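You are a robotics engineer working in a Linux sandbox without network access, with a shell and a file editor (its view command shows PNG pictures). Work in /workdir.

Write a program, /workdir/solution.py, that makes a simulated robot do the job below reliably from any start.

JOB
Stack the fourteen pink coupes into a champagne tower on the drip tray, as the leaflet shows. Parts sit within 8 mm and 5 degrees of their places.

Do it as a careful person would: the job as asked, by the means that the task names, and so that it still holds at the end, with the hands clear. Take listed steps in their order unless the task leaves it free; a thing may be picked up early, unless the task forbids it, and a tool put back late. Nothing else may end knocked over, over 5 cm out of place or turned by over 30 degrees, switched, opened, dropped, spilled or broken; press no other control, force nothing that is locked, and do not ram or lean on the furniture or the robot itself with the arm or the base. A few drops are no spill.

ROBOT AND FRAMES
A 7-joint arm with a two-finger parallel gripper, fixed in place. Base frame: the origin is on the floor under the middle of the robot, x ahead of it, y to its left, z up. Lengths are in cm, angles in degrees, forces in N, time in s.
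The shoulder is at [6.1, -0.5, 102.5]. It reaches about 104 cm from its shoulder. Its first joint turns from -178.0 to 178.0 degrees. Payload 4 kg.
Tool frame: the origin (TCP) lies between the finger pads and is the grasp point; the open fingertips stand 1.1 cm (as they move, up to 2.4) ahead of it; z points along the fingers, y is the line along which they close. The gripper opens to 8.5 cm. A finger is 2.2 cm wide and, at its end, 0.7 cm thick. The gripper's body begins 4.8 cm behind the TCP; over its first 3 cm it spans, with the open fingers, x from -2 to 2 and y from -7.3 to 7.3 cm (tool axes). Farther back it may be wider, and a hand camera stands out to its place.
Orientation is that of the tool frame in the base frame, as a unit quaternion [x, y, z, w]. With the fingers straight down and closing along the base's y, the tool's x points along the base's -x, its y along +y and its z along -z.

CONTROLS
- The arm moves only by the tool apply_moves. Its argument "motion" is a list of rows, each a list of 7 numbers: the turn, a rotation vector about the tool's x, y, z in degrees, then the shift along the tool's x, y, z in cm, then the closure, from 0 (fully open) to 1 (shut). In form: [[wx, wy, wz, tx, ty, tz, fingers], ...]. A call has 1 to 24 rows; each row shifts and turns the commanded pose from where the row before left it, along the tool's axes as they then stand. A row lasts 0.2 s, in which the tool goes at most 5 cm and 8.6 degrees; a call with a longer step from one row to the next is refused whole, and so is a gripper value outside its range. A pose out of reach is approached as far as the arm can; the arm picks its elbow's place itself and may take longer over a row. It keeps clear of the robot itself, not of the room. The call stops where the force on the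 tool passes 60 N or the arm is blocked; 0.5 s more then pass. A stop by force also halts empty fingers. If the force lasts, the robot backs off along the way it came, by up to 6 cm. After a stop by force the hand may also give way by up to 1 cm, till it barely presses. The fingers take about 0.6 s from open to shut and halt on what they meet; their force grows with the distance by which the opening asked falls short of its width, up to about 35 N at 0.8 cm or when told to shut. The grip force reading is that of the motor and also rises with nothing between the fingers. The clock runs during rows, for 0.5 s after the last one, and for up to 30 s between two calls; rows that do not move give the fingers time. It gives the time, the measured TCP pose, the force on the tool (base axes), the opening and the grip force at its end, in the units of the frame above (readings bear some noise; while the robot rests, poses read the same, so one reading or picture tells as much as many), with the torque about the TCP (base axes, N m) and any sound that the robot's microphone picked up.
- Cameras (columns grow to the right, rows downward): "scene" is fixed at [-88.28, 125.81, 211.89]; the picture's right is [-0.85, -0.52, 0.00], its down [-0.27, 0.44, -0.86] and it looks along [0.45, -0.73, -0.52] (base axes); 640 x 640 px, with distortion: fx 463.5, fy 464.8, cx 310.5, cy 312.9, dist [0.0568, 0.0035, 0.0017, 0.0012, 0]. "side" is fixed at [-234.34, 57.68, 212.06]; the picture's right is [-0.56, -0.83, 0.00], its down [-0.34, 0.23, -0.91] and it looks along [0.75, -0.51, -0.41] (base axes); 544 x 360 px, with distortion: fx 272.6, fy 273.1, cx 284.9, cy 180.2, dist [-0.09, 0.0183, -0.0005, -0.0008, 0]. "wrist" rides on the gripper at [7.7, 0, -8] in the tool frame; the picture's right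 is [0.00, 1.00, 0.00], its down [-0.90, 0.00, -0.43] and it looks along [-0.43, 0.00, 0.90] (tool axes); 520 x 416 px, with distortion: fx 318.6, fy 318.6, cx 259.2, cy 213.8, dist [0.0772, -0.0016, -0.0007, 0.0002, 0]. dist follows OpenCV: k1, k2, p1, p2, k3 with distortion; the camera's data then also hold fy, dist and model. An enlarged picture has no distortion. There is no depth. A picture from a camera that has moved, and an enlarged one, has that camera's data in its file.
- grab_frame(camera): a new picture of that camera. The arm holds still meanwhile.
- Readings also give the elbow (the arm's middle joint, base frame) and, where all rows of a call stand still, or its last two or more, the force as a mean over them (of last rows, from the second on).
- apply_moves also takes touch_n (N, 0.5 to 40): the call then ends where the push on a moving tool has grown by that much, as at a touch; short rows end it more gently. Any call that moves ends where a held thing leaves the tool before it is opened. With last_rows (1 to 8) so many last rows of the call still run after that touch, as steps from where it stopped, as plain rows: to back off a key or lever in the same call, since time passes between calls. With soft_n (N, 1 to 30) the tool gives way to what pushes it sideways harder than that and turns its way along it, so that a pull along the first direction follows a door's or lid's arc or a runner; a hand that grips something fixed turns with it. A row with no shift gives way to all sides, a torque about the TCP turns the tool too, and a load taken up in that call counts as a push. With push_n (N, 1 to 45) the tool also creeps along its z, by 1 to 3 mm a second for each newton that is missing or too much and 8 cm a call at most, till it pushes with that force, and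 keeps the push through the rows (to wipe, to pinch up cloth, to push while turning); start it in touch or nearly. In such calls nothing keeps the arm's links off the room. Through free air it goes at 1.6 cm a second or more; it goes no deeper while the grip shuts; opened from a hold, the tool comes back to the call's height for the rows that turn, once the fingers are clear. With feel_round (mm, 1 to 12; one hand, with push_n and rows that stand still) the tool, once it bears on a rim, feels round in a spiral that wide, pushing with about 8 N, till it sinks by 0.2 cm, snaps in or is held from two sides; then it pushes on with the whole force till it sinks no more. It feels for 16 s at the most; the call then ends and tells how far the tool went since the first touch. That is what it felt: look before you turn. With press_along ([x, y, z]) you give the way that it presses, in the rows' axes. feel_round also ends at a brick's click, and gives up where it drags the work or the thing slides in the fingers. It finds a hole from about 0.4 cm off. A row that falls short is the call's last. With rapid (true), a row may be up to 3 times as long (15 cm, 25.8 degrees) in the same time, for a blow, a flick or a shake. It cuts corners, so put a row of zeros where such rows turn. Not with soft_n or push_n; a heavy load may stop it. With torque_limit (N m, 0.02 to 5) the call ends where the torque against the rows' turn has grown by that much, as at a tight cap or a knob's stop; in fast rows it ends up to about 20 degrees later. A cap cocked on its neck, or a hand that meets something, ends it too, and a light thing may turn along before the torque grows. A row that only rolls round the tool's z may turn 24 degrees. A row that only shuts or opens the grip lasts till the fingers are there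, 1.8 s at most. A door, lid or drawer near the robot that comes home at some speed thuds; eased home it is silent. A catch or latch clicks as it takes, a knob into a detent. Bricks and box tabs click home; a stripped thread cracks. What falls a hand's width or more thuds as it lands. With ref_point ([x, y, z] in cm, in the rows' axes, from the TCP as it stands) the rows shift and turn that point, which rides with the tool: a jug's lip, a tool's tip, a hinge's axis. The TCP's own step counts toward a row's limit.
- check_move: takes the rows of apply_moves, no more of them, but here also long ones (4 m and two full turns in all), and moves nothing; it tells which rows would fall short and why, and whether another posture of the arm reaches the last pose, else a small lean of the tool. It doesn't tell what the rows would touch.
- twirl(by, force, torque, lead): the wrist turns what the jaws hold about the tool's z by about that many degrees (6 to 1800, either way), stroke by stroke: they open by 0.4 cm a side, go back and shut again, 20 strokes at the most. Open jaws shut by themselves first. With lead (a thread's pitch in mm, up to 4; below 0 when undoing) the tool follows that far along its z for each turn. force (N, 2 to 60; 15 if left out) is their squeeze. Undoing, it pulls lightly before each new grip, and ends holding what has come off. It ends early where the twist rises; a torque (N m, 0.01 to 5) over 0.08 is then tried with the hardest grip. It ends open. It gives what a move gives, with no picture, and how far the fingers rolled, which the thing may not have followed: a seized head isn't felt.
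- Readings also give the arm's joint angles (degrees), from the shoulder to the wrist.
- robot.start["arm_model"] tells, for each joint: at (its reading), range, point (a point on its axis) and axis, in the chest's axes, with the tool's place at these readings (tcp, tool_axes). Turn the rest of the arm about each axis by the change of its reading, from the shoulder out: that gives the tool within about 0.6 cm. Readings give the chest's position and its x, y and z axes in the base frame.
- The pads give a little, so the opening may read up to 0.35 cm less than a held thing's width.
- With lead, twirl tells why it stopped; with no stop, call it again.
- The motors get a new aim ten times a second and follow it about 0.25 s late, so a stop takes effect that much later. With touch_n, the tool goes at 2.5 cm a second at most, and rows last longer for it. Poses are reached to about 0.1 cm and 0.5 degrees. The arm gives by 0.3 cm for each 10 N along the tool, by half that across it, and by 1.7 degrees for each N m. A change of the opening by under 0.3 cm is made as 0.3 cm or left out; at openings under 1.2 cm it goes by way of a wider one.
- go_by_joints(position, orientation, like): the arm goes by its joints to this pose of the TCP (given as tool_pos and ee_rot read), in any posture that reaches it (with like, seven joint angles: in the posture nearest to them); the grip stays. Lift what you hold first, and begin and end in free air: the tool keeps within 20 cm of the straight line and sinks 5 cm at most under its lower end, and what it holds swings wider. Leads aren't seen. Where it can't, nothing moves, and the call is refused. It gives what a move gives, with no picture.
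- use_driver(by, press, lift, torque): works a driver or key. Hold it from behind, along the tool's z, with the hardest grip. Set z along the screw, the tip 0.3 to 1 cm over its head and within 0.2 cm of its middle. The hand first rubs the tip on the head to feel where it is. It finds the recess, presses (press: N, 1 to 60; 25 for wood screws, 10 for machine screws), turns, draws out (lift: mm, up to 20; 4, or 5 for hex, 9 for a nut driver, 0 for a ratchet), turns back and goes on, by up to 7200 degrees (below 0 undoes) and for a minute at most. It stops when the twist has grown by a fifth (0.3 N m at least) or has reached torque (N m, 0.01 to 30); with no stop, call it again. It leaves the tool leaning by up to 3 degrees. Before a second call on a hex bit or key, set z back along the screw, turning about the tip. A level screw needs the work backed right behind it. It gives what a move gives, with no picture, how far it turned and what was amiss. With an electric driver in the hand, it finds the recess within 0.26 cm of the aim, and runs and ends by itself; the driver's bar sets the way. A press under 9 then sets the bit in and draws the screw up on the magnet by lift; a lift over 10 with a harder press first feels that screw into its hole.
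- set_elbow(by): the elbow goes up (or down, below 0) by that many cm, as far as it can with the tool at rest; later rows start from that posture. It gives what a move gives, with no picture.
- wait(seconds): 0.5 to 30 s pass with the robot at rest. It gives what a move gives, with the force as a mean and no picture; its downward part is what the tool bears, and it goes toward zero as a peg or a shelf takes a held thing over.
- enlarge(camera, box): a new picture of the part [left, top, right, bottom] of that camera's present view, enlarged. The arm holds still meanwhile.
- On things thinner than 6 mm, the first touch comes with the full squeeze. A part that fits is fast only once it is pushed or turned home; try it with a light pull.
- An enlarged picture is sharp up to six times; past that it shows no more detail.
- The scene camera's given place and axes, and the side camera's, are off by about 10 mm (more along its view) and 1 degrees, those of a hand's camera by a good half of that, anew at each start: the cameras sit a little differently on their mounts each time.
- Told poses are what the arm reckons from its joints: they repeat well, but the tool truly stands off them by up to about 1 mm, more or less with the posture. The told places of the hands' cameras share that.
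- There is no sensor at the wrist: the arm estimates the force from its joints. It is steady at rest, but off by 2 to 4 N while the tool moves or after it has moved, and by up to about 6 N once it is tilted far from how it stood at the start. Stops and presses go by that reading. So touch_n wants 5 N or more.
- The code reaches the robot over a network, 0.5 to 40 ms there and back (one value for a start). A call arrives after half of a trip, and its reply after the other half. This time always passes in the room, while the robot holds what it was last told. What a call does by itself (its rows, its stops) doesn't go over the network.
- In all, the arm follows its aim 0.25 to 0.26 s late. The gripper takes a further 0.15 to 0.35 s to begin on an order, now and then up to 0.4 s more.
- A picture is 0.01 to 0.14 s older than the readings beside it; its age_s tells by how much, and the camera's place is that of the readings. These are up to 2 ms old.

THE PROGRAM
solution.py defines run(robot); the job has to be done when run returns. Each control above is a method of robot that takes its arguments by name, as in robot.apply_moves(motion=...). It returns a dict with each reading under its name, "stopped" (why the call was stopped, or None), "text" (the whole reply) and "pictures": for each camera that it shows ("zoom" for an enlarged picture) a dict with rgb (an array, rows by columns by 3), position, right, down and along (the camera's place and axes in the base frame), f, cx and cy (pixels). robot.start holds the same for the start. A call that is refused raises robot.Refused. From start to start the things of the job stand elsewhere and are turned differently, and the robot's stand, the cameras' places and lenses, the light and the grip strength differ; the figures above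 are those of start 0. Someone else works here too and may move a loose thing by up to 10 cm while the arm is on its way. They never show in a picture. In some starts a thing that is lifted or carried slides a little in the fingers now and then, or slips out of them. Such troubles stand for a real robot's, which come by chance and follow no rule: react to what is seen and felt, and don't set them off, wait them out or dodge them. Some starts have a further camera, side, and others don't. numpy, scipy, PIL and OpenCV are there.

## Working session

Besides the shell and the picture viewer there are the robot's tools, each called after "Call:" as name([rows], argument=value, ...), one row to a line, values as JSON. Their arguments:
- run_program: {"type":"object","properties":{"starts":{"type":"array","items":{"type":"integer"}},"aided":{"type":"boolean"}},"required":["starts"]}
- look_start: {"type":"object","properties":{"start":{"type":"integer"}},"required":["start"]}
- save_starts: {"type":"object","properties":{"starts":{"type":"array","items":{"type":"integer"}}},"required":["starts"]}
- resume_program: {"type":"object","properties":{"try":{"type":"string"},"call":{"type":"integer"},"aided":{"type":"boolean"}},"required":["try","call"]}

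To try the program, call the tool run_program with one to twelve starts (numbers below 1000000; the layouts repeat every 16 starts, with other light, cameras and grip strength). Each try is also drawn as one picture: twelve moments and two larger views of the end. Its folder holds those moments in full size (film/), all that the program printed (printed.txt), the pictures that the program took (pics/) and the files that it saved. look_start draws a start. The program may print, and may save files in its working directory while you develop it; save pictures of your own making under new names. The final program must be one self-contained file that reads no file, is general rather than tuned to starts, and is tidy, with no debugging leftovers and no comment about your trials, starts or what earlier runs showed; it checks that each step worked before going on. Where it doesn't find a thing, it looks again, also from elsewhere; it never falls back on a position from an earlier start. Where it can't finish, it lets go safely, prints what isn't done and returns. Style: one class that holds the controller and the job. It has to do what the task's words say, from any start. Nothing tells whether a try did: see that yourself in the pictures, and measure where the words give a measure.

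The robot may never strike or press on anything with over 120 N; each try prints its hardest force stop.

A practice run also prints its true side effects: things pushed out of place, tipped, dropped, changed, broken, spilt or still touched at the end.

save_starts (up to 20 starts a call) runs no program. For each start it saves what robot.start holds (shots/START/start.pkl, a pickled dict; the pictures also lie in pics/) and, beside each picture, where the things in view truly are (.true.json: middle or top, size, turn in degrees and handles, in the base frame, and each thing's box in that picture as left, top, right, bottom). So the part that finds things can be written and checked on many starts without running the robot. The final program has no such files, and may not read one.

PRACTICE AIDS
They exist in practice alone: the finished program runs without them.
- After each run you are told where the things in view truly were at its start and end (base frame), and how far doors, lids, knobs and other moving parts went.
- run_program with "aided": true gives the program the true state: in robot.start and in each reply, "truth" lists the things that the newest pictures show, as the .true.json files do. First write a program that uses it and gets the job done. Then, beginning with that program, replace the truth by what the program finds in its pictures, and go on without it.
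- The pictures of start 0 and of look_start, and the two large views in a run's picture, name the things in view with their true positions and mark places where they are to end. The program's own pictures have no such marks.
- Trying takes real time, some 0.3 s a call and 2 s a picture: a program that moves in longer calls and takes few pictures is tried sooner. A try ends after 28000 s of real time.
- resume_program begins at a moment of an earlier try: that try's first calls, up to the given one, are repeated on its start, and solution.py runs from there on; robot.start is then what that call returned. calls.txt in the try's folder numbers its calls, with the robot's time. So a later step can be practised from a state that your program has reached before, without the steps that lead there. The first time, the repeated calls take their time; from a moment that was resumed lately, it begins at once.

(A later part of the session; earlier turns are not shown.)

```bash
cd /workdir && sed -n 1,420p src/c_job.py
```

```text
class ChampagneTower:
    """The controller and the job."""

    class Upset(Exception):
        """Things are not as they were thought to be: clear the hand and take stock again."""

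    def __init__(self, robot):
        self.robot = robot
        model = robot.start["arm_model"]
        self.shoulder = np.array(robot.start["chest position"]) + [*model["point"][0][:2], model["point"][1][2]]
        self.closure = OPEN
        self.mount = np.zeros(6)    # correction of the wrist camera's told place and axes
        self.table = None           # height of the table top
        self.tray = None            # x, y, and the bearing from its front to its back
        self.coupes = []            # all that stand upright, on the table or in the tower
        self.fallen = []            # place and axis of those that don't
        self.spots = []             # where coupes have stood on the table
        self.held = None            # middle and axis of the held rim, in the tool's frame
        self.step = None            # the step for which it was picked up
        self.note(robot.start, True)

    # ---- Moving

    def note(self, reply, halted):
        """Takes in the readings and keeps track of the commanded pose, from which rows count."""
        self.reading = reply
        self.place = np.array(reply["tool_pos"], float)
        self.axes = Rotation.from_quat(reply["ee_rot"]).as_matrix()
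        if not halted:
            slack, twist = self.place - self.aim[0], turn_of(self.axes @ self.aim[1].T)
            halted = np.linalg.norm(slack) > 0.4 or np.linalg.norm(twist) > np.radians(1.5)
        self.aim = (self.place, self.axes) if halted else (self.aim[0] + 0.35 * slack,
                                                           rotation(0.35 * twist) @ self.aim[1])

    def send(self, poses, touch=None):
        """Goes through the poses, a row each, and comes to rest. Tells whether a touch ended it."""
        poses = poses + poses[-1:]
        options = {"touch_n": touch} if touch else {}
        for first in range(0, len(poses), 24):
            rows = []
            for place, axes in poses[first:first + 24]:
                turn, shift = turn_of(self.aim[1].T @ axes), self.aim[1].T @ (place - self.aim[0])
                rows.append([*np.degrees(turn).tolist(), *shift.tolist(), self.closure])
                self.aim = place, axes
            reply = self.robot.apply_moves(motion=rows, **options)
            self.note(reply, bool(reply["stopped"]))
            if self.held and ("left the tool" in (reply["stopped"] or "") or reply["grip_width"] < BOWL_WIDTHS[0]):
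                self.held = None
                raise self.Upset("a coupe slipped out of the fingers")
            if reply["stopped"] and touch:
                return True
            if np.linalg.norm(self.place - place) > 1 or np.linalg.norm(turn_of(self.axes.T @ axes)) > 0.06:
                raise self.Upset("the arm fell short of a pose")
        return False

    def leg(self, start, end, pace):
        """Poses from start to end. They swing round the base, and the wrist turns the way it has room."""
        def polar(place, axes):
            azimuth, yaw = self.azimuth(place), bearing(axes[:, 1]) + 90
            return (np.array([azimuth, apart(place, self.shoulder), place[2], wrapped(yaw - azimuth)]),
                    rotation(-np.radians(yaw) * UP) @ axes)
        (a, tilt), (b, last_tilt) = polar(*start), polar(*end)
        change, nod = b - a, turn_of(tilt.T @ last_tilt)
        length = np.linalg.norm([np.radians(change[0]) * max(a[1], b[1]), change[1], change[2]])
        angle = np.hypot(change[0] + change[3], np.degrees(np.linalg.norm(nod)))
        count = int(max(np.ceil(length / pace), np.ceil(angle / min(7, 2.2 * pace + 1)), 1))
        steps = np.r_[0.35, 0.7, np.ones(count - 2), 0.7, 0.35] if count > 2 else np.ones(count)
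        poses = []
        for share in np.cumsum(steps) / steps.sum():
            azimuth, radius, z, yaw = a + share * change
            poses.append((np.r_[self.shoulder[:2], z] + radius * heading(azimuth),
                          rotation(np.radians(azimuth + yaw) * UP) @ tilt @ rotation(share * nod)))
        return poses

    def move(self, place, axes=None, pace=2.0, touch=None):
        return self.send(self.leg(self.aim, (place, self.aim[1] if axes is None else axes), pace), touch)

    def fly(self, place, axes):
        """Goes there over the top of everything, and crosses on the near side of the leaflet."""
        level = self.top() + 6 if self.held is None else self.carry_level() - (axes @ self.held[0])[2]
        stops = [self.aim, (place, axes)]
        if apart(place, self.aim[0]) > 3:
            ends = [(np.r_[p[:2], max(p[2], level)], r) for p, r in stops]
            inner = [(p - max(apart(p, self.shoulder) - 66, 0) * heading(self.azimuth(p)), r) for p, r in ends]
            crossing = inner if apart(place, self.aim[0]) > 15 else []
            stops = [stops[0], ends[0], *crossing, ends[1], stops[1]]
        poses = []
        for stop in stops[1:]:
            last = poses[-1] if poses else self.aim
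            if np.linalg.norm(stop[0] - last[0]) > 0.5 or stop is stops[-1]:
                poses += self.leg(last, stop, 4.0 if self.held is None else 2.8)
        self.send(poses)

    def fingers(self, closure):
        self.closure = closure
        self.note(self.robot.apply_moves(motion=[[0, 0, 0, 0, 0, 0, closure]]), False)

    def wait(self, seconds):
        self.note(self.robot.wait(seconds=seconds), False)

    def ready(self):
        """Lifts the empty hand and takes up a posture with the elbow up and the wrist in mid-range."""
        level = self.shoulder[2] + 12
        while self.place[2] < level - 3:
            before = self.place[2]
            way = UP - (apart(self.place, self.shoulder) > 55 and self.place[2] > self.top() + 3) * heading(
                self.azimuth(self.place))
            self.note(self.robot.apply_moves(motion=[[0, 0, 0, *(self.axes.T @ way * 2).tolist(), self.closure]] * 3), True)
            if self.place[2] < before + 1:
                break
        azimuth = float(np.clip(self.azimuth(self.place), -45, 60))
        place = np.r_[self.shoulder[:2], level] + 45 * heading(azimuth)
        self.note(self.robot.go_by_joints(position=place.tolist(), like=[azimuth, 3, 0, 95, 0, 57, 0],
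                                          orientation=Rotation.from_matrix(attitude(azimuth, 25)).as_quat().tolist()),
                  True)

    def untwist(self):
        """Goes back to the ready posture if the shoulder's joints have wound up against each other."""
        joints = self.reading["joint angles"]
        if abs(joints[2]) > 65 or abs(joints[0] - self.azimuth(self.place - HAND * self.axes[:, 2])) > 50:
            self.ready()

    # ---- Where things are

    def azimuth(self, place):
        return bearing(place - self.shoulder)

    def reaches(self, place, axes):
        """Whether the arm, with its elbow up, is long enough for that pose and its wrist bends far enough."""
        wrist = place - HAND * axes[:, 2] - self.shoulder
        span = np.linalg.norm(wrist)
        if not STRETCH[0] < span < STRETCH[1]:
            return False
        sag = np.arccos((FOREARM ** 2 + span ** 2 - UPPER_ARM ** 2) / (2 * FOREARM * span))
        forearm = tilted(bearing(wrist), np.degrees(np.arccos(wrist[2] / span) + sag))
        return forearm @ axes[:, 2] > np.cos(np.radians(WRIST_BEND))

    def top(self):
        """Height of the highest rim, or of the highest that there could be."""
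        if self.table is None:
            return self.shoulder[2] - 10
        return max([self.table + TRAY_FLOOR + HEIGHT] + [coupe[2] for coupe in self.coupes])

    def carry_level(self):
        """Height of a carried rim: the foot clears all rims, even if it slides down in the fingers."""
        return self.top() + HEIGHT + 4

    def on_tray(self, pitches, z):
        back = heading(self.tray[2])
        return np.r_[self.tray[:2], 0] + PITCH * (pitches[:, :1] * back + pitches[:, 1:2] * np.cross(UP, back)) + np.outer(z, UP)

    def rings(self):
        return self.on_tray(GRID, np.full(9, self.table + RING_TOP))

    def slots(self):
        return self.on_tray(SLOTS, self.table + TRAY_FLOOR + HEIGHT * (SLOTS[:, 2] + 1))

    def off_tray(self, places):
        """How far places lie outside the tray's edge."""
        back = heading(self.tray[2])
        return np.abs((places - np.r_[self.tray[:2], 0]) @ np.array([back, np.cross(UP, back)]).T).max(-1) - TRAY_HALF

    def loose(self):
        return [coupe for coupe in self.coupes if self.off_tray(coupe) > 0]

    def without(self, coupe):
        return [other for other in self.coupes if other is not coupe]

    def obstacles(self, coupe=None):
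        """All but that coupe as the tops of bowl-wide columns; a fallen one makes two."""
        return self.without(coupe) + [rim - down * axis + radius * UP for rim, axis in self.fallen if rim is not coupe
                                      for down, radius in ((1, BOWL), (HEIGHT - 2, FOOT))]

    def borne_by(self, coupe):
        return [other for other in self.coupes if 2 < other[2] - coupe[2] < HEIGHT + 2 and apart(other, coupe) < BOWL + FOOT]

    # ---- Seeing

    def look(self):
        return make_view(self.robot.grab_frame(camera="wrist")["pictures"]["wrist"], self.mount)

    def look_at(self, point, distance, turn=0, lean=25):
        """A picture with the point a little above its middle, clear of the fingers."""
        axes = attitude(self.azimuth(point) + turn, lean)
        place = point - axes @ (CAMERA + distance * unit(np.array([-0.33, 0, 0.94])))
        place[2] = max(place[2], self.top() + 6, self.table + LEAFLET_TOP + 3)
        for _ in range(40):
            if not self.reaches(place, axes):
                place += np.sign(50 - np.linalg.norm(place - HAND * axes[:, 2] - self.shoulder)) * heading(self.azimuth(point))
        self.untwist()
        self.fly(place, axes)
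        return self.look()

    def sweep(self, stands):
        """Pictures straight down from (azimuth, radius) over the table."""
        views = []
        for azimuth, radius in stands:
            self.untwist()
            self.fly(self.shoulder + radius * heading(azimuth) + 10 * UP, attitude(azimuth, 25 + 0.2 * (radius - 40)))
            views.append(self.look())
        return views

    @staticmethod
    def circles(view, z, radius, least=0.6):
        """Fits of the gold circles that a picture shows at about that height."""
        fits = [fit_circle(view, guess[:3], UP, radius, (1, 1, 0, 0, 0, 0.2))
                for guess in level_circles(view, z, radius, 0.75 * least)]
        return [fit for fit in fits if fit.share >= least and abs(fit.radius / radius - 1) < 0.06]

    def sightings(self, views, z, radius):
        """The circles of several pictures, grouped by place: lists of (view, fit)."""
        groups = []
        for view in views:
            for fit in self.circles(view, z, radius):
                group = next((g for g in groups if apart(g[0][1].centre, fit.centre) < 3), None)
                if group is None:
                    groups.append([(view, fit)])
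                else:
                    group.append((view, fit))
        return groups

    @staticmethod
    def middle_of(group):
        weights = [fit.share ** 4 / np.sum((view.place - fit.centre) ** 2) for view, fit in group]
        return np.average([fit.centre for _, fit in group], axis=0, weights=weights)

    def find_table(self, views):
        """The table's height, from the size at which the rims appear."""
        def merit(z):
            return sum(np.sum(level_circles(view, z, RIM_LINE, 0.5, 0.16)[:, 3]) for view in views[::2])
        z = max(self.shoulder[2] - np.arange(8, 30, 2.0), key=merit)
        heights = [view.place[2] - (view.place[2] - z) * RIM_LINE / fit.radius
                   for view in views for fit in self.circles(view, z, RIM_LINE)]
        if len(heights) >= 3:
            self.table = np.median(heights) - HEIGHT

    def find_tray(self, views):
        """Finds the three by three rings. Tells whether it did."""
        rings = np.array([self.middle_of(g) for g in self.sightings(views, self.table + RING_TOP, RING)])
        best = 6, None
        for middle in rings:
            for other in rings[np.abs(apart(rings, middle) - PITCH) < 1]:
                back = unit(other - middle)
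                pitches = (rings - middle) @ np.array([back, np.cross(UP, back)]).T / PITCH
                match = np.linalg.norm(pitches[:, None] - GRID, axis=2).min(1) < 0.2
                if match.sum() > best[0]:
                    best = match.sum(), (np.round(pitches[match]) @ [1, 1j], rings[match, :2] @ [1, 1j])
        if best[1] is None:
            return False
        grid, seen = best[1]
        turn, middle = np.linalg.lstsq(np.c_[grid, np.ones(len(grid))], seen, rcond=None)[0]
        facing = self.azimuth(np.array([middle.real, middle.imag, 0])) if self.tray is None else self.tray[2]
        self.tray = np.array([middle.real, middle.imag, facing + wrapped(np.degrees(np.angle(turn)) - facing, 90)])
        return True

    def calibrate(self, views):
        """Solves for the camera's mount, the table's height and the tray, so that all pictures agree."""
        rims = [g for g in self.sightings(views, self.table + HEIGHT, RIM_LINE) if len(g) > 1]
        marks = [(9 + i, view, fit) for i, group in enumerate(rims) for view, fit in group]
        for view in views:
            for fit in self.circles(view, self.table + RING_TOP, RING):
                misses = apart(self.rings(), fit.centre)
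                if misses.min() < 2.5:
                    marks.append((misses.argmin(), view, fit))
        rays = [unit((fit.centre - view.place) @ view.axes) for _, view, fit in marks]

        def misses(x):
            self.mount, self.table, self.tray = x[:6].copy(), x[6], x[7:10].copy()
            points = np.vstack([self.rings(), np.c_[x[10:].reshape(-1, 2), np.full(len(rims), self.table + HEIGHT)]])
            for view in views:
                mounted(view, self.mount)
            seen = np.array([(points[i] - view.place) @ view.axes for i, view, _ in marks])
            return np.r_[320 * (unit(seen) - rays)[:, :2].ravel(), 0.3 * x[:3], 20 * x[3:6]]
        start = np.r_[self.mount, self.table, self.tray, np.ravel([self.middle_of(g)[:2] for g in rims])]
        misses(least_squares(misses, start, loss="soft_l1", f_scale=0.5).x)

    def shows(self, view, centre, radius):
        """The fit of a circle that is expected there, or None."""
        if not inside(view, project(view, centre), 0):
            return None
        fit = fit_circle(view, centre, UP, radius, (0.5, 0.5, 0, 0, 0, 0.04))
        return fit if fit.share > 0.45 else None

    def rim_near(self, view, centre):
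        """The middle of the clearly seen rim at or near that place, or None."""
        fit = self.shows(view, centre, RIM_LINE)
        fits = [fit] if fit and fit.share > 0.65 else self.circles(view, centre[2], RIM_LINE)
        return next((fit.centre for fit in fits if apart(fit.centre, centre) < 3), None)

    def tray_stays(self, view):
        """Whether the rings or the tower's rims show where they were."""
        marks = [(ring, RING) for ring in self.rings()] + [(c, RIM_LINE) for c in self.coupes if self.off_tray(c) < 0]
        fits = [(self.shows(view, *mark), mark[0]) for mark in marks]
        misses = [apart(fit.centre, centre) for fit, centre in fits if fit]
        return len(misses) >= 2 and np.median(misses) < 0.35

    def take_stock(self):
        """Looks over the whole table: finds the tray and all coupes."""
        self.ready()
        views = self.sweep([(a, 62) for a in (-50, -20, 10, 40, 70)] + [(a, 40) for a in (80, 40, 0, -40)])
        further = [[(-80, 40), (-80, 62), (105, 62), (115, 40)],
                   [(a, 52) for a in (90, 55, 25, -5, -35, -65)]]
        while not self.read_table(views) and further:
            views += self.sweep(further.pop(0))

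    def read_table(self, views):
        """Reads the pictures and takes closer ones of the tray. Tells whether all is accounted for."""
        if self.table is None:
            self.find_table(views)
        if self.tray is None:
            if self.table is None or not self.find_tray(views):
                return False
            middle = self.rings()[4]
            views += [self.look_at(middle, 34, turn, lean) for turn, lean in ((-100, 0), (0, 0), (100, 0), (60, 30))]
            self.calibrate(views)
            self.calibrate(views)
        elif not any(self.tray_stays(view) for view in views):
            views.append(self.look_at(self.rings()[4], 42))
            self.find_tray(views)
        loose = [c for c in map(self.middle_of, self.sightings(views, self.table + HEIGHT, RIM_LINE)) if self.off_tray(c) > 0]
        self.spots += [coupe.copy() for coupe in loose]
        self.coupes = loose + [coupe for coupe in self.coupes if self.off_tray(coupe) <= 0]
        if len(self.coupes) != COUNT or len(loose) < COUNT:
            self.read_tower()
        self.fallen = []
        for stray in self.strays(views)[:COUNT - len(self.coupes) + 2]:
            if len(self.coupes) + len(self.fallen) < COUNT and all(apart(rim - 3 * axis, stray) > 7 for rim, axis in self.fallen):
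                self.find_fallen(stray)
        return len(self.coupes) + len(self.fallen) >= COUNT

    def read_tower(self):
        """Measures all coupes on the tray afresh. One that is hidden under those it bears counts as it was."""
        slots, before = self.slots(), self.coupes
        self.coupes = self.loose() + [slots[-1]]
        views = [self.look_at(slots[-1] - 14 * UP, 36, turn) for turn in (-80, 0, 80)]
        self.coupes = self.loose()
        for z in np.unique(slots[:, 2])[::-1]:
            self.coupes += [c for c in map(self.middle_of, self.sightings(views, z, RIM_LINE)) if self.off_tray(c) < 0]
            for slot in slots[slots[:, 2] == z]:
                if self.borne_by(slot) and np.linalg.norm(self.coupes - slot, axis=1).min() > BOWL:
                    self.coupes.append(next((c for c in before if np.linalg.norm(c - slot) < 1), slot))

    def strays(self, views):
        """Places where the pictures show pink that no standing coupe accounts for, the likeliest first."""
        xs, ys = np.meshgrid(np.arange(-40.0, 100), np.arange(-100.0, 100))
        points = self.shoulder * [1, 1, 0] + np.stack([xs, ys, np.full_like(xs, self.table + BOWL - 0.5)], -1)
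        pink, count = np.zeros_like(xs), np.full_like(xs, 0.3)
        for view in views:
            pixels = project(view, points)
            free = inside(view, pixels) & (sample(covered(view, [(c, UP) for c in self.coupes]), pixels) == 0)
            free &= pixels[..., 1] < 0.68 * view.size[1]
            pink += free * np.clip(sample(view.pink, pixels) / 12 - 0.6, 0, 1)
            count += free
        merit = cv2.GaussianBlur(pink / count, (0, 0), 2) * (np.hypot(xs, ys) < 95)
        peaks = (merit > 0.25) & (merit == maximum_filter(merit, 13))
        return points[peaks][np.argsort(-merit[peaks])]

    def find_fallen(self, near):
        """Looks from three sides for a coupe that lies or leans near that place, and notes it."""
        stands = (-80, 45), (80, 45), (0, 48 if apart(near, self.shoulder) > 50 else 0)
        views = [self.look_at(near, 36, *stand) for stand in stands]
        draw, count = np.random.default_rng(0), 160000
        yaw = draw.uniform(0, 2 * np.pi, count)
        tilt = np.radians(np.where(draw.random(count) < 0.75, draw.normal(LYING, 6, count), draw.uniform(8, 80, count)))
        height = np.maximum(HEIGHT * np.cos(tilt) + FOOT * np.sin(tilt), BOWL) + draw.exponential(0.4, count)
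        axes = np.c_[np.sin(tilt) * np.cos(yaw), np.sin(tilt) * np.sin(yaw), np.cos(tilt)]
        centres = np.c_[draw.normal((near + 2 * axes)[:, :2], 2.2), self.table + height]
        known = np.array(self.coupes + [rim for rim, _ in self.fallen] + [self.shoulder])
        new = np.linalg.norm(centres[:, None] - known, axis=2).min(1) > BOWL
        rim, axis, score = search_rim(views, centres[new], axes[new])
        if score > 0.4:
            def pinkness(way):
                body = rim - 2.2 * way + 1.5 * spokes(way, 8)
                return sum(sample(view.pink, project(view, body[None])).mean() for view in views)
            self.fallen.append((rim, max((axis, -axis), key=pinkness)))

    def follow(self, view):
        """Updates the coupes on the table from a picture; one that was moved is the one that is missed."""
        found = [fit.centre for fit in self.circles(view, self.table + HEIGHT, RIM_LINE) if self.off_tray(fit.centre) > 0]
        missed = [c for c in self.loose() if not found or apart(found, c).min() > 1]
        for centre in found:
            known = [c for c in self.loose() if apart(c, centre) <= 1] or [c for c in missed if apart(c, centre) < 11.5]
            if known:
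                coupe = min(known, key=lambda c: apart(c, centre) + 10 * (not inside(view, project(view, c), 40)))
                missed = [c for c in missed if c is not coupe]
                coupe[:] = centre
        return missed

    def measure_held(self):
        """Finds how the coupe sits in the fingers now: the rim gives its place, the foot its tilt."""
        view = self.look()
        centre, axis = self.place + self.axes @ self.held[0], self.axes @ self.held[1]
        shifting, swinging = (0.4, 0.4, 0.5, 0, 0, 0), (0.4, 0.4, 0.5, 0.07, 0.07, 0)
        fit = fit_circle(view, centre, axis, RIM_LINE, shifting)
        if fit.share < 0.72 * fit.seen or np.linalg.norm(fit.centre - centre) > 0.35:
            starts = [(centre, axis), self.search_held(view)]
            fit = max((fit_circle(view, *start, RIM_LINE, swinging) for start in starts),
                      key=lambda f: f.share / max(f.seen, 0.3))
        if fit.share > max(0.5 * fit.seen, 0.2):
            for span, bias in ((0.14, 0.2), (0.03, 0), (0.015, 0)):
                axis, score = fit_foot(view, fit.centre, fit.axis, span, bias)
                if score < 0.5:
                    break
                fit = fit_circle(view, fit.centre, axis, RIM_LINE, shifting)
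            self.held = self.axes.T @ (fit.centre - self.place), self.axes.T @ fit.axis
        return view

    def search_held(self, view):
        """The likeliest pose of a rim that has slid along the pads or swung between them."""
        draw, count = np.random.default_rng(0), 30000
        centres = np.c_[draw.uniform(-1.3, 1.3, count), draw.normal(self.held[0][1], 0.08, count), draw.uniform(-3.3, 1.4, count)]
        turns = np.c_[draw.normal(0, 0.05, count), 0.12 * draw.standard_t(2, count).clip(-10, 10), draw.normal(0, 0.05, count)]
        axes = Rotation.from_rotvec(turns).apply(self.held[1])
        return search_rim([view], self.place + centres @ self.axes.T, axes @ self.axes.T)[:2]

    # ---- Planning

    @staticmethod
    def seat(lean):
        """Where a rim is to sit in the tool's frame: as deep in the fingers as that lean allows."""
```

```bash
cd /workdir && sed -n 418,700p src/c_job.py
```

```text
    @staticmethod
    def seat(lean):
        """Where a rim is to sit in the tool's frame: as deep in the fingers as that lean allows."""
        return np.array([np.clip(lean / 45, -0.45, 0.45), 0, -np.interp(abs(lean), (10, 34, 58, 70), (2.3, 1.8, 0.6, 0.3))])

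    def room(self, points, others):
        """The least gap between points of the hand and the table, the tray and the obstacles."""
        gap = np.min(points[:, 2] - self.table - TRAY_EDGE * (np.abs(self.off_tray(points)) < 1.5))
        if not len(others):
            return gap
        beside = apart(points[:, None], np.array(others)) - BOWL
        above = points[:, None, 2] - np.array(others)[:, 2]
        return min(gap, np.where(above > 0, np.hypot(np.maximum(beside, 0), above), beside).min())

    def stance(self, rim, axis, lean, others):
        """The best axes for the hand round a rim at that lean, or None where it has no room or reach."""
        best, azimuth, frame = (0, None), self.azimuth(rim), swing(UP, axis)
        for yaw in azimuth + np.arange(-180, 180, 5):
            axes = frame @ attitude(yaw, lean)
            place = rim - axes @ self.seat(lean)
            turn, roll = abs(wrapped(bearing(axes[:, 1]) + 90 - azimuth)), abs(axes[2, 1])
            if (turn <= WRIST_TURN and roll < 0.62 and axes[2, 2] < -0.35 and self.reaches(place, axes)
                    and self.reaches(place + max(self.carry_level() - rim[2], 4) * UP, axes)):
                room = self.room(place + HULL @ axes.T, others)
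                merit = 1 + min(room, 1.5) - 0.002 * turn - roll
                if room > 0.4 and merit > best[0]:
                    best = merit, axes
        return best[1]

    def plan(self, coupe, targets, axis=UP, leans=LEANS, rest=UP):
        """The first lean with which the hand can take the coupe and put it on one of the targets."""
        others = self.obstacles(coupe)
        for lean in leans:
            take = self.stance(coupe, axis, lean, others)
            for target in targets if take is not None else ():
                give = self.stance(target, rest, lean, others)
                if give is not None:
                    return SimpleNamespace(coupe=coupe, axis=axis, lean=lean, take=take,
                                           target=target, rest=rest, give=give)
        return None

    def parking(self, coupe):
        """Free places on the table where coupes have stood before, the handiest first."""
        others = self.obstacles(coupe) + [self.shoulder]
        free = [s for s in self.spots if self.off_tray(s) > 4.5 and apart(others, s).min() > 9.5]
        return sorted(free, key=lambda s: abs(apart(s, self.shoulder) - 58) + 0.1 * apart(s, coupe))

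    def rescue(self, rim, axis):
        """A step that stands a fallen coupe up, or else one that lays it where and how that can be done."""
        spots = self.parking(rim)[:6]
        step = self.plan(rim, spots, axis)
        for spot in spots:
            for turn in (90, -90, 120, -120, 45, -45):
                rest = tilted(self.azimuth(spot) + turn, LYING)
                target = np.r_[spot[:2] + 0.5 * HEIGHT * rest[:2], self.table + BOWL]
                if step is None and self.room(np.array([target, target - HEIGHT * rest]) - 2.5 * UP, self.obstacles(rim)) > 1.4:
                    step = self.plan(rim, [target], axis, LYING_LEANS, rest)
                    if step and not any(self.stance(target, rest, lean, self.obstacles(rim)) is not None for lean in LEANS[5:8]):
                        step = None
        return step

    def target_in(self, index, coupe):
        """The slot, shifted a little where a neighbour stands too close, in a list; none if something is in the way."""
        slot, others = self.slots()[index], self.obstacles(coupe)
        target = slot.copy()
        for other in others * 2:
            if abs(other[2] - slot[2]) < 2 and 6 < apart(other, target) < PITCH - 0.15:
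                target[:2] = other[:2] + (PITCH - 0.15) * unit((target - other)[:2])
        target = slot + (target - slot) * min(1, 0.25 / max(apart(target, slot), 1e-6))
        blocked = any(other[2] > slot[2] - HEIGHT + 2 and apart(other, target) < 2 * BOWL - 0.4 for other in others)
        return [] if blocked else [target]

    def slot_of(self, coupe):
        misses = np.linalg.norm(self.slots() - coupe, axis=1)
        return misses.argmin(), misses.min()

    def review(self):
        """The empty slots, and the coupes on the tray that sit in none."""
        filled, astray = set(), []
        for coupe in self.coupes:
            slot, miss = self.slot_of(coupe)
            if miss < (SEATED_BELOW if self.borne_by(coupe) else SEATED):
                filled.add(slot)
            elif self.off_tray(coupe) <= 0:
                astray.append(coupe)
        return [slot for slot in range(COUNT) if slot not in filled], astray

    def next_step(self):
        """Sets right what has fallen or is astray, else fills the next slot; far coupes go first, while there is room."""
        step = next(filter(None, (self.rescue(*fallen) for fallen in self.fallen)), None)
        empty, astray = self.review()
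        if step or not (empty or astray):
            return step
        if astray:
            coupe = max(astray, key=lambda c: c[2])
            if not self.borne_by(coupe) and empty:
                step = self.plan(coupe, self.target_in(empty[0], coupe))
            while self.borne_by(coupe):
                coupe = self.borne_by(coupe)[0]
            return step or self.plan(coupe, self.parking(coupe))
        loose = sorted(self.loose(), key=lambda c: -apart(c, self.shoulder))
        for coupe in loose:
            step = step or self.plan(coupe, self.target_in(empty[0], coupe))
        for coupe in loose:
            step = step or self.plan(coupe, [s for s in self.parking(coupe)[:3] if apart(s, coupe) > 5])
        return step

    # ---- Handling

    def pick(self, step):
        """Grips the coupe. Tells whether it did; if it has moved, its new place is noted instead."""
        coupe, axis, axes = step.coupe, step.axis, step.take
        back = unit(UP - axes[2, 1] * axes[:, 1])
        planned, reach = coupe.copy(), axes @ self.seat(step.lean)
        self.untwist()
        for height, leeway in ((13, 1.0), (5, 0.35)):
            self.fly(coupe - reach + height * back, axes)
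            view = self.look()
            if axis is not UP:
                fit = fit_circle(view, coupe, axis, RIM_LINE, (0.3, 0.3, 0.1, 0.03, 0.03, 0))
                if fit.share < 0.3:
                    raise self.Upset("a fallen coupe has rolled on")
            else:
                if height > 5 and self.off_tray(coupe) > 0:
                    self.follow(view)
                fit = self.shows(view, coupe, RIM_LINE)
                if not fit or fit.share < 0.65 or apart(fit.centre, planned) > leeway:
                    self.find_again(coupe)
                    return False
            coupe[:] = planned = fit.centre
            if self.room(coupe - reach + HULL @ axes.T, self.obstacles(coupe)) < 0.25:
                return False
        self.move(coupe - reach + 4.2 * back, axes)
        if self.move(coupe - reach, axes, 0.5, touch=8) and self.place[2] > (coupe - reach)[2] + 0.4:
            self.move(coupe - reach + 6 * back, axes)
            return False
        self.fingers(SHUT_ON_BOWL)
        if not BOWL_WIDTHS[0] < self.reading["grip_width"] < BOWL_WIDTHS[1]:
            raise self.Upset("the fingers missed a bowl")
        self.held = self.axes.T @ (coupe - self.place) * [1, axis is UP, 1], self.axes.T @ axis
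        self.coupes, self.fallen = self.without(coupe), [f for f in self.fallen if f[0] is not coupe]
        return True

    def find_again(self, coupe):
        """Looks from higher up for a coupe that is not where it was, until it stands still."""
        if self.off_tray(coupe) > 0:
            view = self.look_at(coupe, 32)
            for _ in range(8):
                missed = self.follow(view)
                if any(c is coupe for c in missed):
                    break
                before = coupe.copy()
                self.wait(0.6)
                view = self.look()
                fit = self.shows(view, before, RIM_LINE)
                if fit and apart(fit.centre, before) < 0.1:
                    return
        raise self.Upset("a coupe is not where it was")

    def pose_for(self, rim, axes, rest=UP):
        """The tool's pose, near those axes, in which the held coupe has that place and axis."""
        axes = swing(axes @ self.held[1], rest) @ axes
        return rim - axes @ self.held[0], axes

    def lay_down(self, rim, axes, rest):
        """Lowers the held coupe on its side by touch, lets go and looks where it has come to rest."""
        place, axes = self.pose_for(rim, axes, rest)
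        self.move(place + 2 * UP, axes, 1.0)
        self.move(place - 0.6 * UP, axes, 0.25, touch=5)
        self.held = None
        self.fingers(OPEN)
        self.move(self.aim[0] + 8 * unit(UP - axes[2, 1] * axes[:, 1]), None, 1.2)
        self.find_fallen(rim - 2 * rest)

    def set_down(self, rim, axes):
        """Lowers the held coupe by touch, lets go once it stands as it should, and checks it from above."""
        for attempt in range(5):
            place, axes = self.pose_for(rim, axes)
            self.move(np.r_[place[:2], max(self.aim[0][2], place[2] + 1)], axes, 1.0)
            if self.aim[0][2] < place[2] + 1.2 or not self.move(place + 0.9 * UP, axes, 0.5, touch=8):
                self.move(place - 0.4 * UP, axes, 0.2, touch=5)
            self.measure_held()
            centre, axis = self.place + self.axes @ self.held[0], self.axes @ self.held[1]
            down = centre[2] - rim[2] < 0.35
            if down and max(apart(centre, rim), apart(centre - HEIGHT * axis, rim)) < 0.22 + 0.08 * attempt:
                break
            self.move(self.place + 1.5 * UP, None, 0.6)
            self.measure_held()
        else:
            raise self.Upset("a coupe would not stand in its place")
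        self.held = None
        self.fingers(OPEN)
        coupe = rim.copy()
        self.coupes.append(coupe)
        self.move(self.aim[0] + 4.5 * UP, None, 1.2)
        return coupe

    def check(self, coupe):
        """Measures a coupe that was just set down, and those round it."""
        self.move(self.aim[0] + 8 * UP, None, 3.0)
        view = self.look()
        centre = self.rim_near(view, coupe)
        if centre is None:
            raise self.Upset("a coupe does not stand where it was set")
        coupe[:] = centre
        for other in self.without(coupe):
            fit = self.shows(view, other, RIM_LINE) if abs(other[2] - coupe[2]) < 1 and apart(other, coupe) < 13 else None
            if fit and fit.share > 0.6 and apart(fit.centre, other) > 0.3:
                other[:] = fit.centre

    def put(self, rim, axes, rest):
        """Carries the held coupe over that place and puts it down there."""
        self.fly(*self.pose_for(np.r_[rim[:2], max(self.carry_level(), rim[2] + 4)], axes, rest))
        if rest is not UP:
            return self.lay_down(rim, axes, rest)
        view = self.measure_held()
        if self.off_tray(rim) < 0 and not self.tray_stays(view):
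            raise self.Upset("the tray is not where it was")
        self.check(self.set_down(rim, axes))

    def carry_out(self, step):
        """Takes one coupe to its target. If it slides badly on being lifted, it is set back for a new grip."""
        if not self.pick(step):
            return
        self.step, gripped = step, self.held
        self.move(self.aim[0] + max(self.carry_level() - step.coupe[2], 4) * UP, None, 1.2)
        self.measure_held()
        slid = np.linalg.norm(self.held[0] - gripped[0]) > 1.5 or self.held[1] @ gripped[1] < np.cos(np.radians(7))
        if slid and step.axis is UP:
            self.put(step.coupe, step.take, UP)
        else:
            self.put(step.target, step.give, step.rest)

    def clear_hand(self):
        """Puts a held coupe back where it came from, and opens the fingers."""
        if self.held:
            self.put(self.step.coupe, self.step.take, self.step.axis)
        self.fingers(OPEN)

    # ---- The job

    def build(self):
        """Works from what was seen until the tower is whole."""
        for _ in range(4 * COUNT):
            if self.review() == ([], []):
                self.read_tower()
                if self.review() == ([], []):
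                    return
                raise self.Upset("the tower is not as it was built")
            step = self.next_step()
            if step is None:
                raise self.Upset("no coupe can be brought to the next place")
            self.carry_out(step)
        raise self.Upset("the coupes will not stay in their places")

    def run(self):
        for _ in range(12):
            try:
                self.clear_hand()
                self.take_stock()
                if self.tray is None:
                    raise self.Upset("the tray was not found")
                self.build()
                print("The tower of fourteen coupes stands.")
                return
            except (self.Upset, self.robot.Refused) as trouble:
                print(f"Taking stock again: {trouble}.")
        print("Not done.")


def run(robot):
    ChampagneTower(robot).run()
```

```bash
cd /workdir && cat src/dev.py b2.py res.py ev.py kin.py sheet.py data.py; ls runs | tail -20
```

```text
# ---------------- practice harness (not part of the final program)
import pickle, time, traceback
np.set_printoptions(precision=2, suppress=True, linewidth=200)
_f = open('dbg.txt', 'w')
def dbg(*a): print(*a, file=_f, flush=True)
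class Spy:
    def __init__(s, robot):
        s.r = robot; s.start = robot.start; s.Refused = robot.Refused; s.n = 0; s.log = []; s.truth = robot.start.get('truth'); s.job = None
    def __getattr__(s, name):
        def call(**kw):
            r = getattr(s.r, name)(**kw); s.n += 1
            s.truth = r.get('truth', s.truth)
            if name == 'grab_frame':
                j = s.job
                s.log.append(dict(tag=[f.name for f in traceback.extract_stack()][-4:-2], n=s.n, truth=s.truth, p=j.place, R=j.axes, mount=j.mount, held=j.held, table=j.table, tray=j.tray, coupes=[c.copy() for c in j.coupes],
                                  cam={k: v for k, v in r['pictures']['wrist'].items() if k != 'rgb'}))
            elif 'tool_pos' in r:
                dbg('      #%d' % s.n, name[:5], 't', r['time'], r['tool_pos'], 'q', np.round(r['joint angles']).astype(int), 'F', r['ft_force'], 'w', r['grip_width'], r['gripper_force'], (r['stopped'] or '')[:60], [l for l in r['text'].split('\n') if 'sound' in l or 'short' in l or 'heard' in l] or '')
            else: dbg('      #%d' % s.n, name, r['text'][:300])
            return r
        return call
class Dev(ChampagneTower):
    def calibrate(s, views):
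        super().calibrate(views); dbg('CALIB', s.mount[:3], np.degrees(s.mount[3:]), 'table %.2f' % s.table, s.tray)
    def read_table(s, views):
        r = super().read_table(views); dbg('STOCK', r, len(views), len(s.coupes), np.array(s.coupes).round(1).tolist()); return r
    def read_tower(s):
        super().read_tower(); dbg('TOWER', [(int(k), round(float(m), 2)) for k, m in (s.slot_of(c) for c in s.coupes if s.off_tray(c) < 0)])
    def carry_out(s, step):
        dbg('=== step', step.coupe, '->', step.target, 'slot', s.slot_of(step.target)[0], 'lean', step.lean, 'axis', step.axis, step.rest, 'roll %.2f' % step.take[2, 1], 'turns', [round(wrapped(bearing(a[:, 1]) + 90 - s.azimuth(p))) for a, p in ((step.take, step.coupe), (step.give, step.target))])
        super().carry_out(step)
    def pick(s, step):
        r = super().pick(step)
        if not r: dbg('NOPICK', step.coupe)
        else: s.g0 = s.held
        return r
    def measure_held(s):
        b = s.held; v = super().measure_held(); a = s.axes @ s.held[1]
        f = fit_circle(v, s.place + s.axes @ s.held[0], a, RIM_LINE, (0,) * 6, (0.7,))
        d = s.held[0] - s.g0[0]
        dbg('   HELD' + (' UNSEEN' if s.held is b else '') + (' SLID' if np.linalg.norm(s.held[0] - b[0]) > .35 else ''), d, 'tilt', np.degrees(a[:2]), 'rim', s.place + s.axes @ s.held[0], 'share %.2f/%.2f foot %.2f' % (f.share, f.seen, fit_foot(v, f.centre, a, .005)[1]))
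        return v
    def check(s, coupe):
        super().check(coupe); k, m = s.slot_of(coupe); dbg('   PLACED', k, coupe - s.slots()[k])
    def find_again(s, coupe):
        dbg('FINDAGAIN', coupe); super().find_again(coupe)
    def strays(s, views):
        r = super().strays(views); dbg('STRAYS', r.round(0).tolist()); return r
    def find_fallen(s, near):
        n = len(s.fallen); super().find_fallen(near)
        dbg('LYING', near, s.fallen[n:], [(r - 4.9 * a, np.degrees(np.arccos(a[2]))) for r, a in s.fallen[n:]], [(t['centre'], t['tilt']) for t in s.robot.truth or [] if apart(t['centre'], near) < 8])
    def clear_hand(s):
        dbg('CLEAR'); super().clear_hand()
    def build(s):
        try: super().build()
        except s.Upset as e:
            dbg('UPSET', e); raise
def run(robot):
    spy = Spy(robot); spy.job = Dev(spy)
    try: spy.job.run()
    finally:
        pickle.dump(spy.log, open('log.pkl', 'wb')); dbg('cpu', time.process_time())
def topple(s, spy, coupe, yaw, tilt=45, drop=1.0):
    """Test helper: lets a coupe fall over towards yaw."""
    step = s.plan(coupe, [coupe.copy()])
    while not s.pick(step): step = s.plan(coupe, [coupe.copy()])
    s.move(s.aim[0] + 5 * UP, None, 1.2)
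    axis = tilted(yaw, tilt)
    rim = np.r_[coupe[:2] + 3 * axis[:2], s.table + HEIGHT * axis[2] + FOOT * np.sin(np.radians(tilt)) + drop]
    place, axes = s.pose_for(rim, step.take, axis)
    s.move(place + 3 * UP, axes, 1.0); s.move(place, axes, 1.0)
    s.held = None; s.fingers(OPEN); s.move(s.aim[0] + 12 * UP, None, 2); s.wait(3)
def run(robot):
    spy = Spy(robot); s = spy.job = Dev(spy)
    try:
        s.take_stock()
        rng = np.random.default_rng(int(abs(s.tray[0]) * 1000))
        gap = lambda c: min(apart(s.without(c), c).min(), s.off_tray(c) + 4) - 100 * (apart(c, s.shoulder) > 70 or apart(c, s.shoulder) < 45)
        for coupe in sorted(s.coupes, key=gap, reverse=True)[:3]:
            for _ in range(50):
                yaw = rng.uniform(0, 360)
                step = s.plan(coupe, [coupe.copy()])
                place, axes = coupe, swing(UP, tilted(yaw, 40)) @ step.take
                if s.reaches(place + 3 * UP, axes) and s.reaches(place - 2 * UP, axes) and s.room(place + HULL @ axes.T - 3 * UP, s.obstacles(coupe)) > 1: break
            try: topple(s, spy, coupe, yaw, 40)
            except s.Upset as e: dbg('topple', e); s.fingers(OPEN)
        dbg('TOPPLED at', spy.n)
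        s.take_stock()
    finally: pickle.dump(spy.log, open('log.pkl', 'wb')); dbg('cpu', time.process_time())
"""res.py RUN CALL BODYFILE: builds a dev solution that resumes with the state logged before that call"""
import sys,pickle,glob,os,numpy as np
run=glob.glob('runs/%s*'%sys.argv[1])[0]; n=int(sys.argv[2])
L=pickle.load(open(run+'/log.pkl','rb')); l=[l for l in L if l['n']<=n][-1]
first=next(x for x in L if len(x['coupes'])>=13)
A=lambda a:'np.array(%r)'%np.round(a,4).tolist()
open('src/extra.py','w').write(f'''
def run(robot):
    spy = Spy(robot); spy.n = {n}
    spy.start = dict(robot.start, arm_model=dict(point=[[6.1, -0.5, 0], [0, 0, 0.04]]))
    spy.start.setdefault("chest position", [-0.01, 0.0, 102.46])
    s = spy.job = Dev(spy)
    s.mount = {A(l['mount'])}; s.table = {float(l['table'])}; s.tray = {A(l['tray'])}
    s.coupes = list({A(l['coupes'])}); s.spots = list({A(first['coupes'])})
    try: body(s, spy)
    finally: pickle.dump(spy.log, open('log.pkl', 'wb'))
'''+open(sys.argv[3]).read())
os.system('./mk.sh dev src/extra.py')
"""ev.py: paste-free summary of the newest runs from dbg.txt"""
import sys,glob,re,numpy as np
for run in sorted(glob.glob('runs/%03d_*'%int(sys.argv[1]))):
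    T=open(run+'/dbg.txt').read().split('\n')
    P=[np.array(re.findall(r'-?\d+\.\d*',l),float) for l in T if 'PLACED' in l]
    print(run,'steps',sum('=== step' in l for l in T),'placed max %.2f'%max([np.hypot(*p[:2]) for p in P]+[0]),'leans',[int(l.split('lean')[1].split()[0]) for l in T if '=== step' in l], [l for l in T if l.startswith('cpu')])
    for l in T:
        if any(k in l for k in ('SLID','UNSEEN','NOPICK','FINDAGAIN','UPSET','TOWER','left the','STOCK False','LYING')) or ('sound' in l): print('    ',l[:230])
import numpy as np,pickle
from scipy.spatial.transform import Rotation as Rot
def rotm(v):
    t=np.linalg.norm(v)
    if t<1e-12: return np.eye(3)
    k=v/t;K=np.array([[0,-k[2],k[1]],[k[2],0,-k[0]],[-k[1],k[0],0]])
    return np.eye(3)+np.sin(t)*K+(1-np.cos(t))*K@K
class Arm:
    def __init__(s,st):
        m=st['arm_model']; s.at=np.array(m['at']); s.rng=np.array(m['range']); c=np.array(st['chest position'])
        s.pt=np.array(m['point'])+c; s.ax=np.array(m['axis']); s.ax/=np.linalg.norm(s.ax,axis=1)[:,None]
        s.tcp=np.array(m['tcp'])+c; s.R0=Rot.from_matrix(np.array(m['tool_axes']).T).as_matrix()
    def fk(s,q):
        R=np.eye(3);t=np.zeros(3);P=[];A=[]
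        for i in range(7):
            P.append(R@s.pt[i]+t);A.append(R@s.ax[i])
            Ri=rotm(s.ax[i]*np.radians(q[i]-s.at[i]))
            t=t+R@(s.pt[i]-Ri@s.pt[i]);R=R@Ri
        return R@s.tcp+t,R@s.R0,np.array(P),np.array(A)
    def ik(s,p,R,q0,n=100):
        q=np.array(q0,float)
        for _ in range(n):
            pp,RR,P,A=s.fk(q)
            e=np.r_[p-pp,20*Rot.from_matrix(R@RR.T).as_rotvec()]
            if np.linalg.norm(e)<0.02: return q,True
            J=np.vstack([np.cross(A,pp-P).T,20*A.T])
            dq=np.degrees(J.T@np.linalg.solve(J@J.T+1.0*np.eye(6),e))
            dq*=min(1,15/np.abs(dq).max())
            q=np.clip(q+dq,s.rng[:,0],s.rng[:,1])
        return q,False
if __name__=='__main__':
    np.set_printoptions(precision=2,suppress=True,linewidth=150)
    for k in (0,8,10):
        st=pickle.load(open(f'shots/{k}/start.pkl','rb')); a=Arm(st)
        p,R,P,A=a.fk(np.zeros(7)); print(p,R,P,A,sep='\n')
import cv2,glob,sys,numpy as np,os
def sheet(fs,n=4,w=480,out='v.png'):
    ims=[]
    for f in fs:
        im=cv2.imread(f) if isinstance(f,str) else f
        im=cv2.resize(im,(w,int(w*0.8)),interpolation=cv2.INTER_AREA if im.shape[1]>w else cv2.INTER_CUBIC)
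        if isinstance(f,str): cv2.putText(im,os.path.basename(f),(3,14),0,.5,(0,255,0),1)
        ims.append(im)
    while len(ims)%n: ims.append(ims[0]*0)
    cv2.imwrite(out,np.vstack([np.hstack(ims[i:i+n]) for i in range(0,len(ims),n)]))
if __name__=='__main__':
    fs=[f for f in sorted(glob.glob(f'runs/{int(sys.argv[1]):03d}_*/pics/*.png')) if not os.path.basename(f).startswith('000')]
    a,b=(int(sys.argv[2]),int(sys.argv[3])) if len(sys.argv)>3 else (0,16)
    n=int(sys.argv[4]) if len(sys.argv)>4 else 4
    print(len(fs)); sheet(fs[a:b],n,int(sys.argv[5]) if len(sys.argv)>5 else 480)
import glob,pickle,cv2,numpy as np
def load(run):
    L=pickle.load(open(run+'/log.pkl','rb')); fs=sorted(glob.glob(run+'/pics/*wrist.png'),key=lambda f:int(f.split('/')[-1].split('_')[0]))[1:]
    for l,f in zip(L,fs): l['file']=f
    return L
def pic(l):
    d=dict(l['cam']); d['rgb']=cv2.imread(l['file'])[:,:,::-1].copy(); return d
RUNS=sorted(glob.glob('runs/00[67]_*'))
011_start5
011_start9
012_start10
013_start10
014_start10
015_start16
015_start17
015_start18
015_start22
015_start23
015_start24
015_start26
015_start27
015_start28
015_start29
015_start30
015_start31
016_start0
016_start13
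016_start8
```

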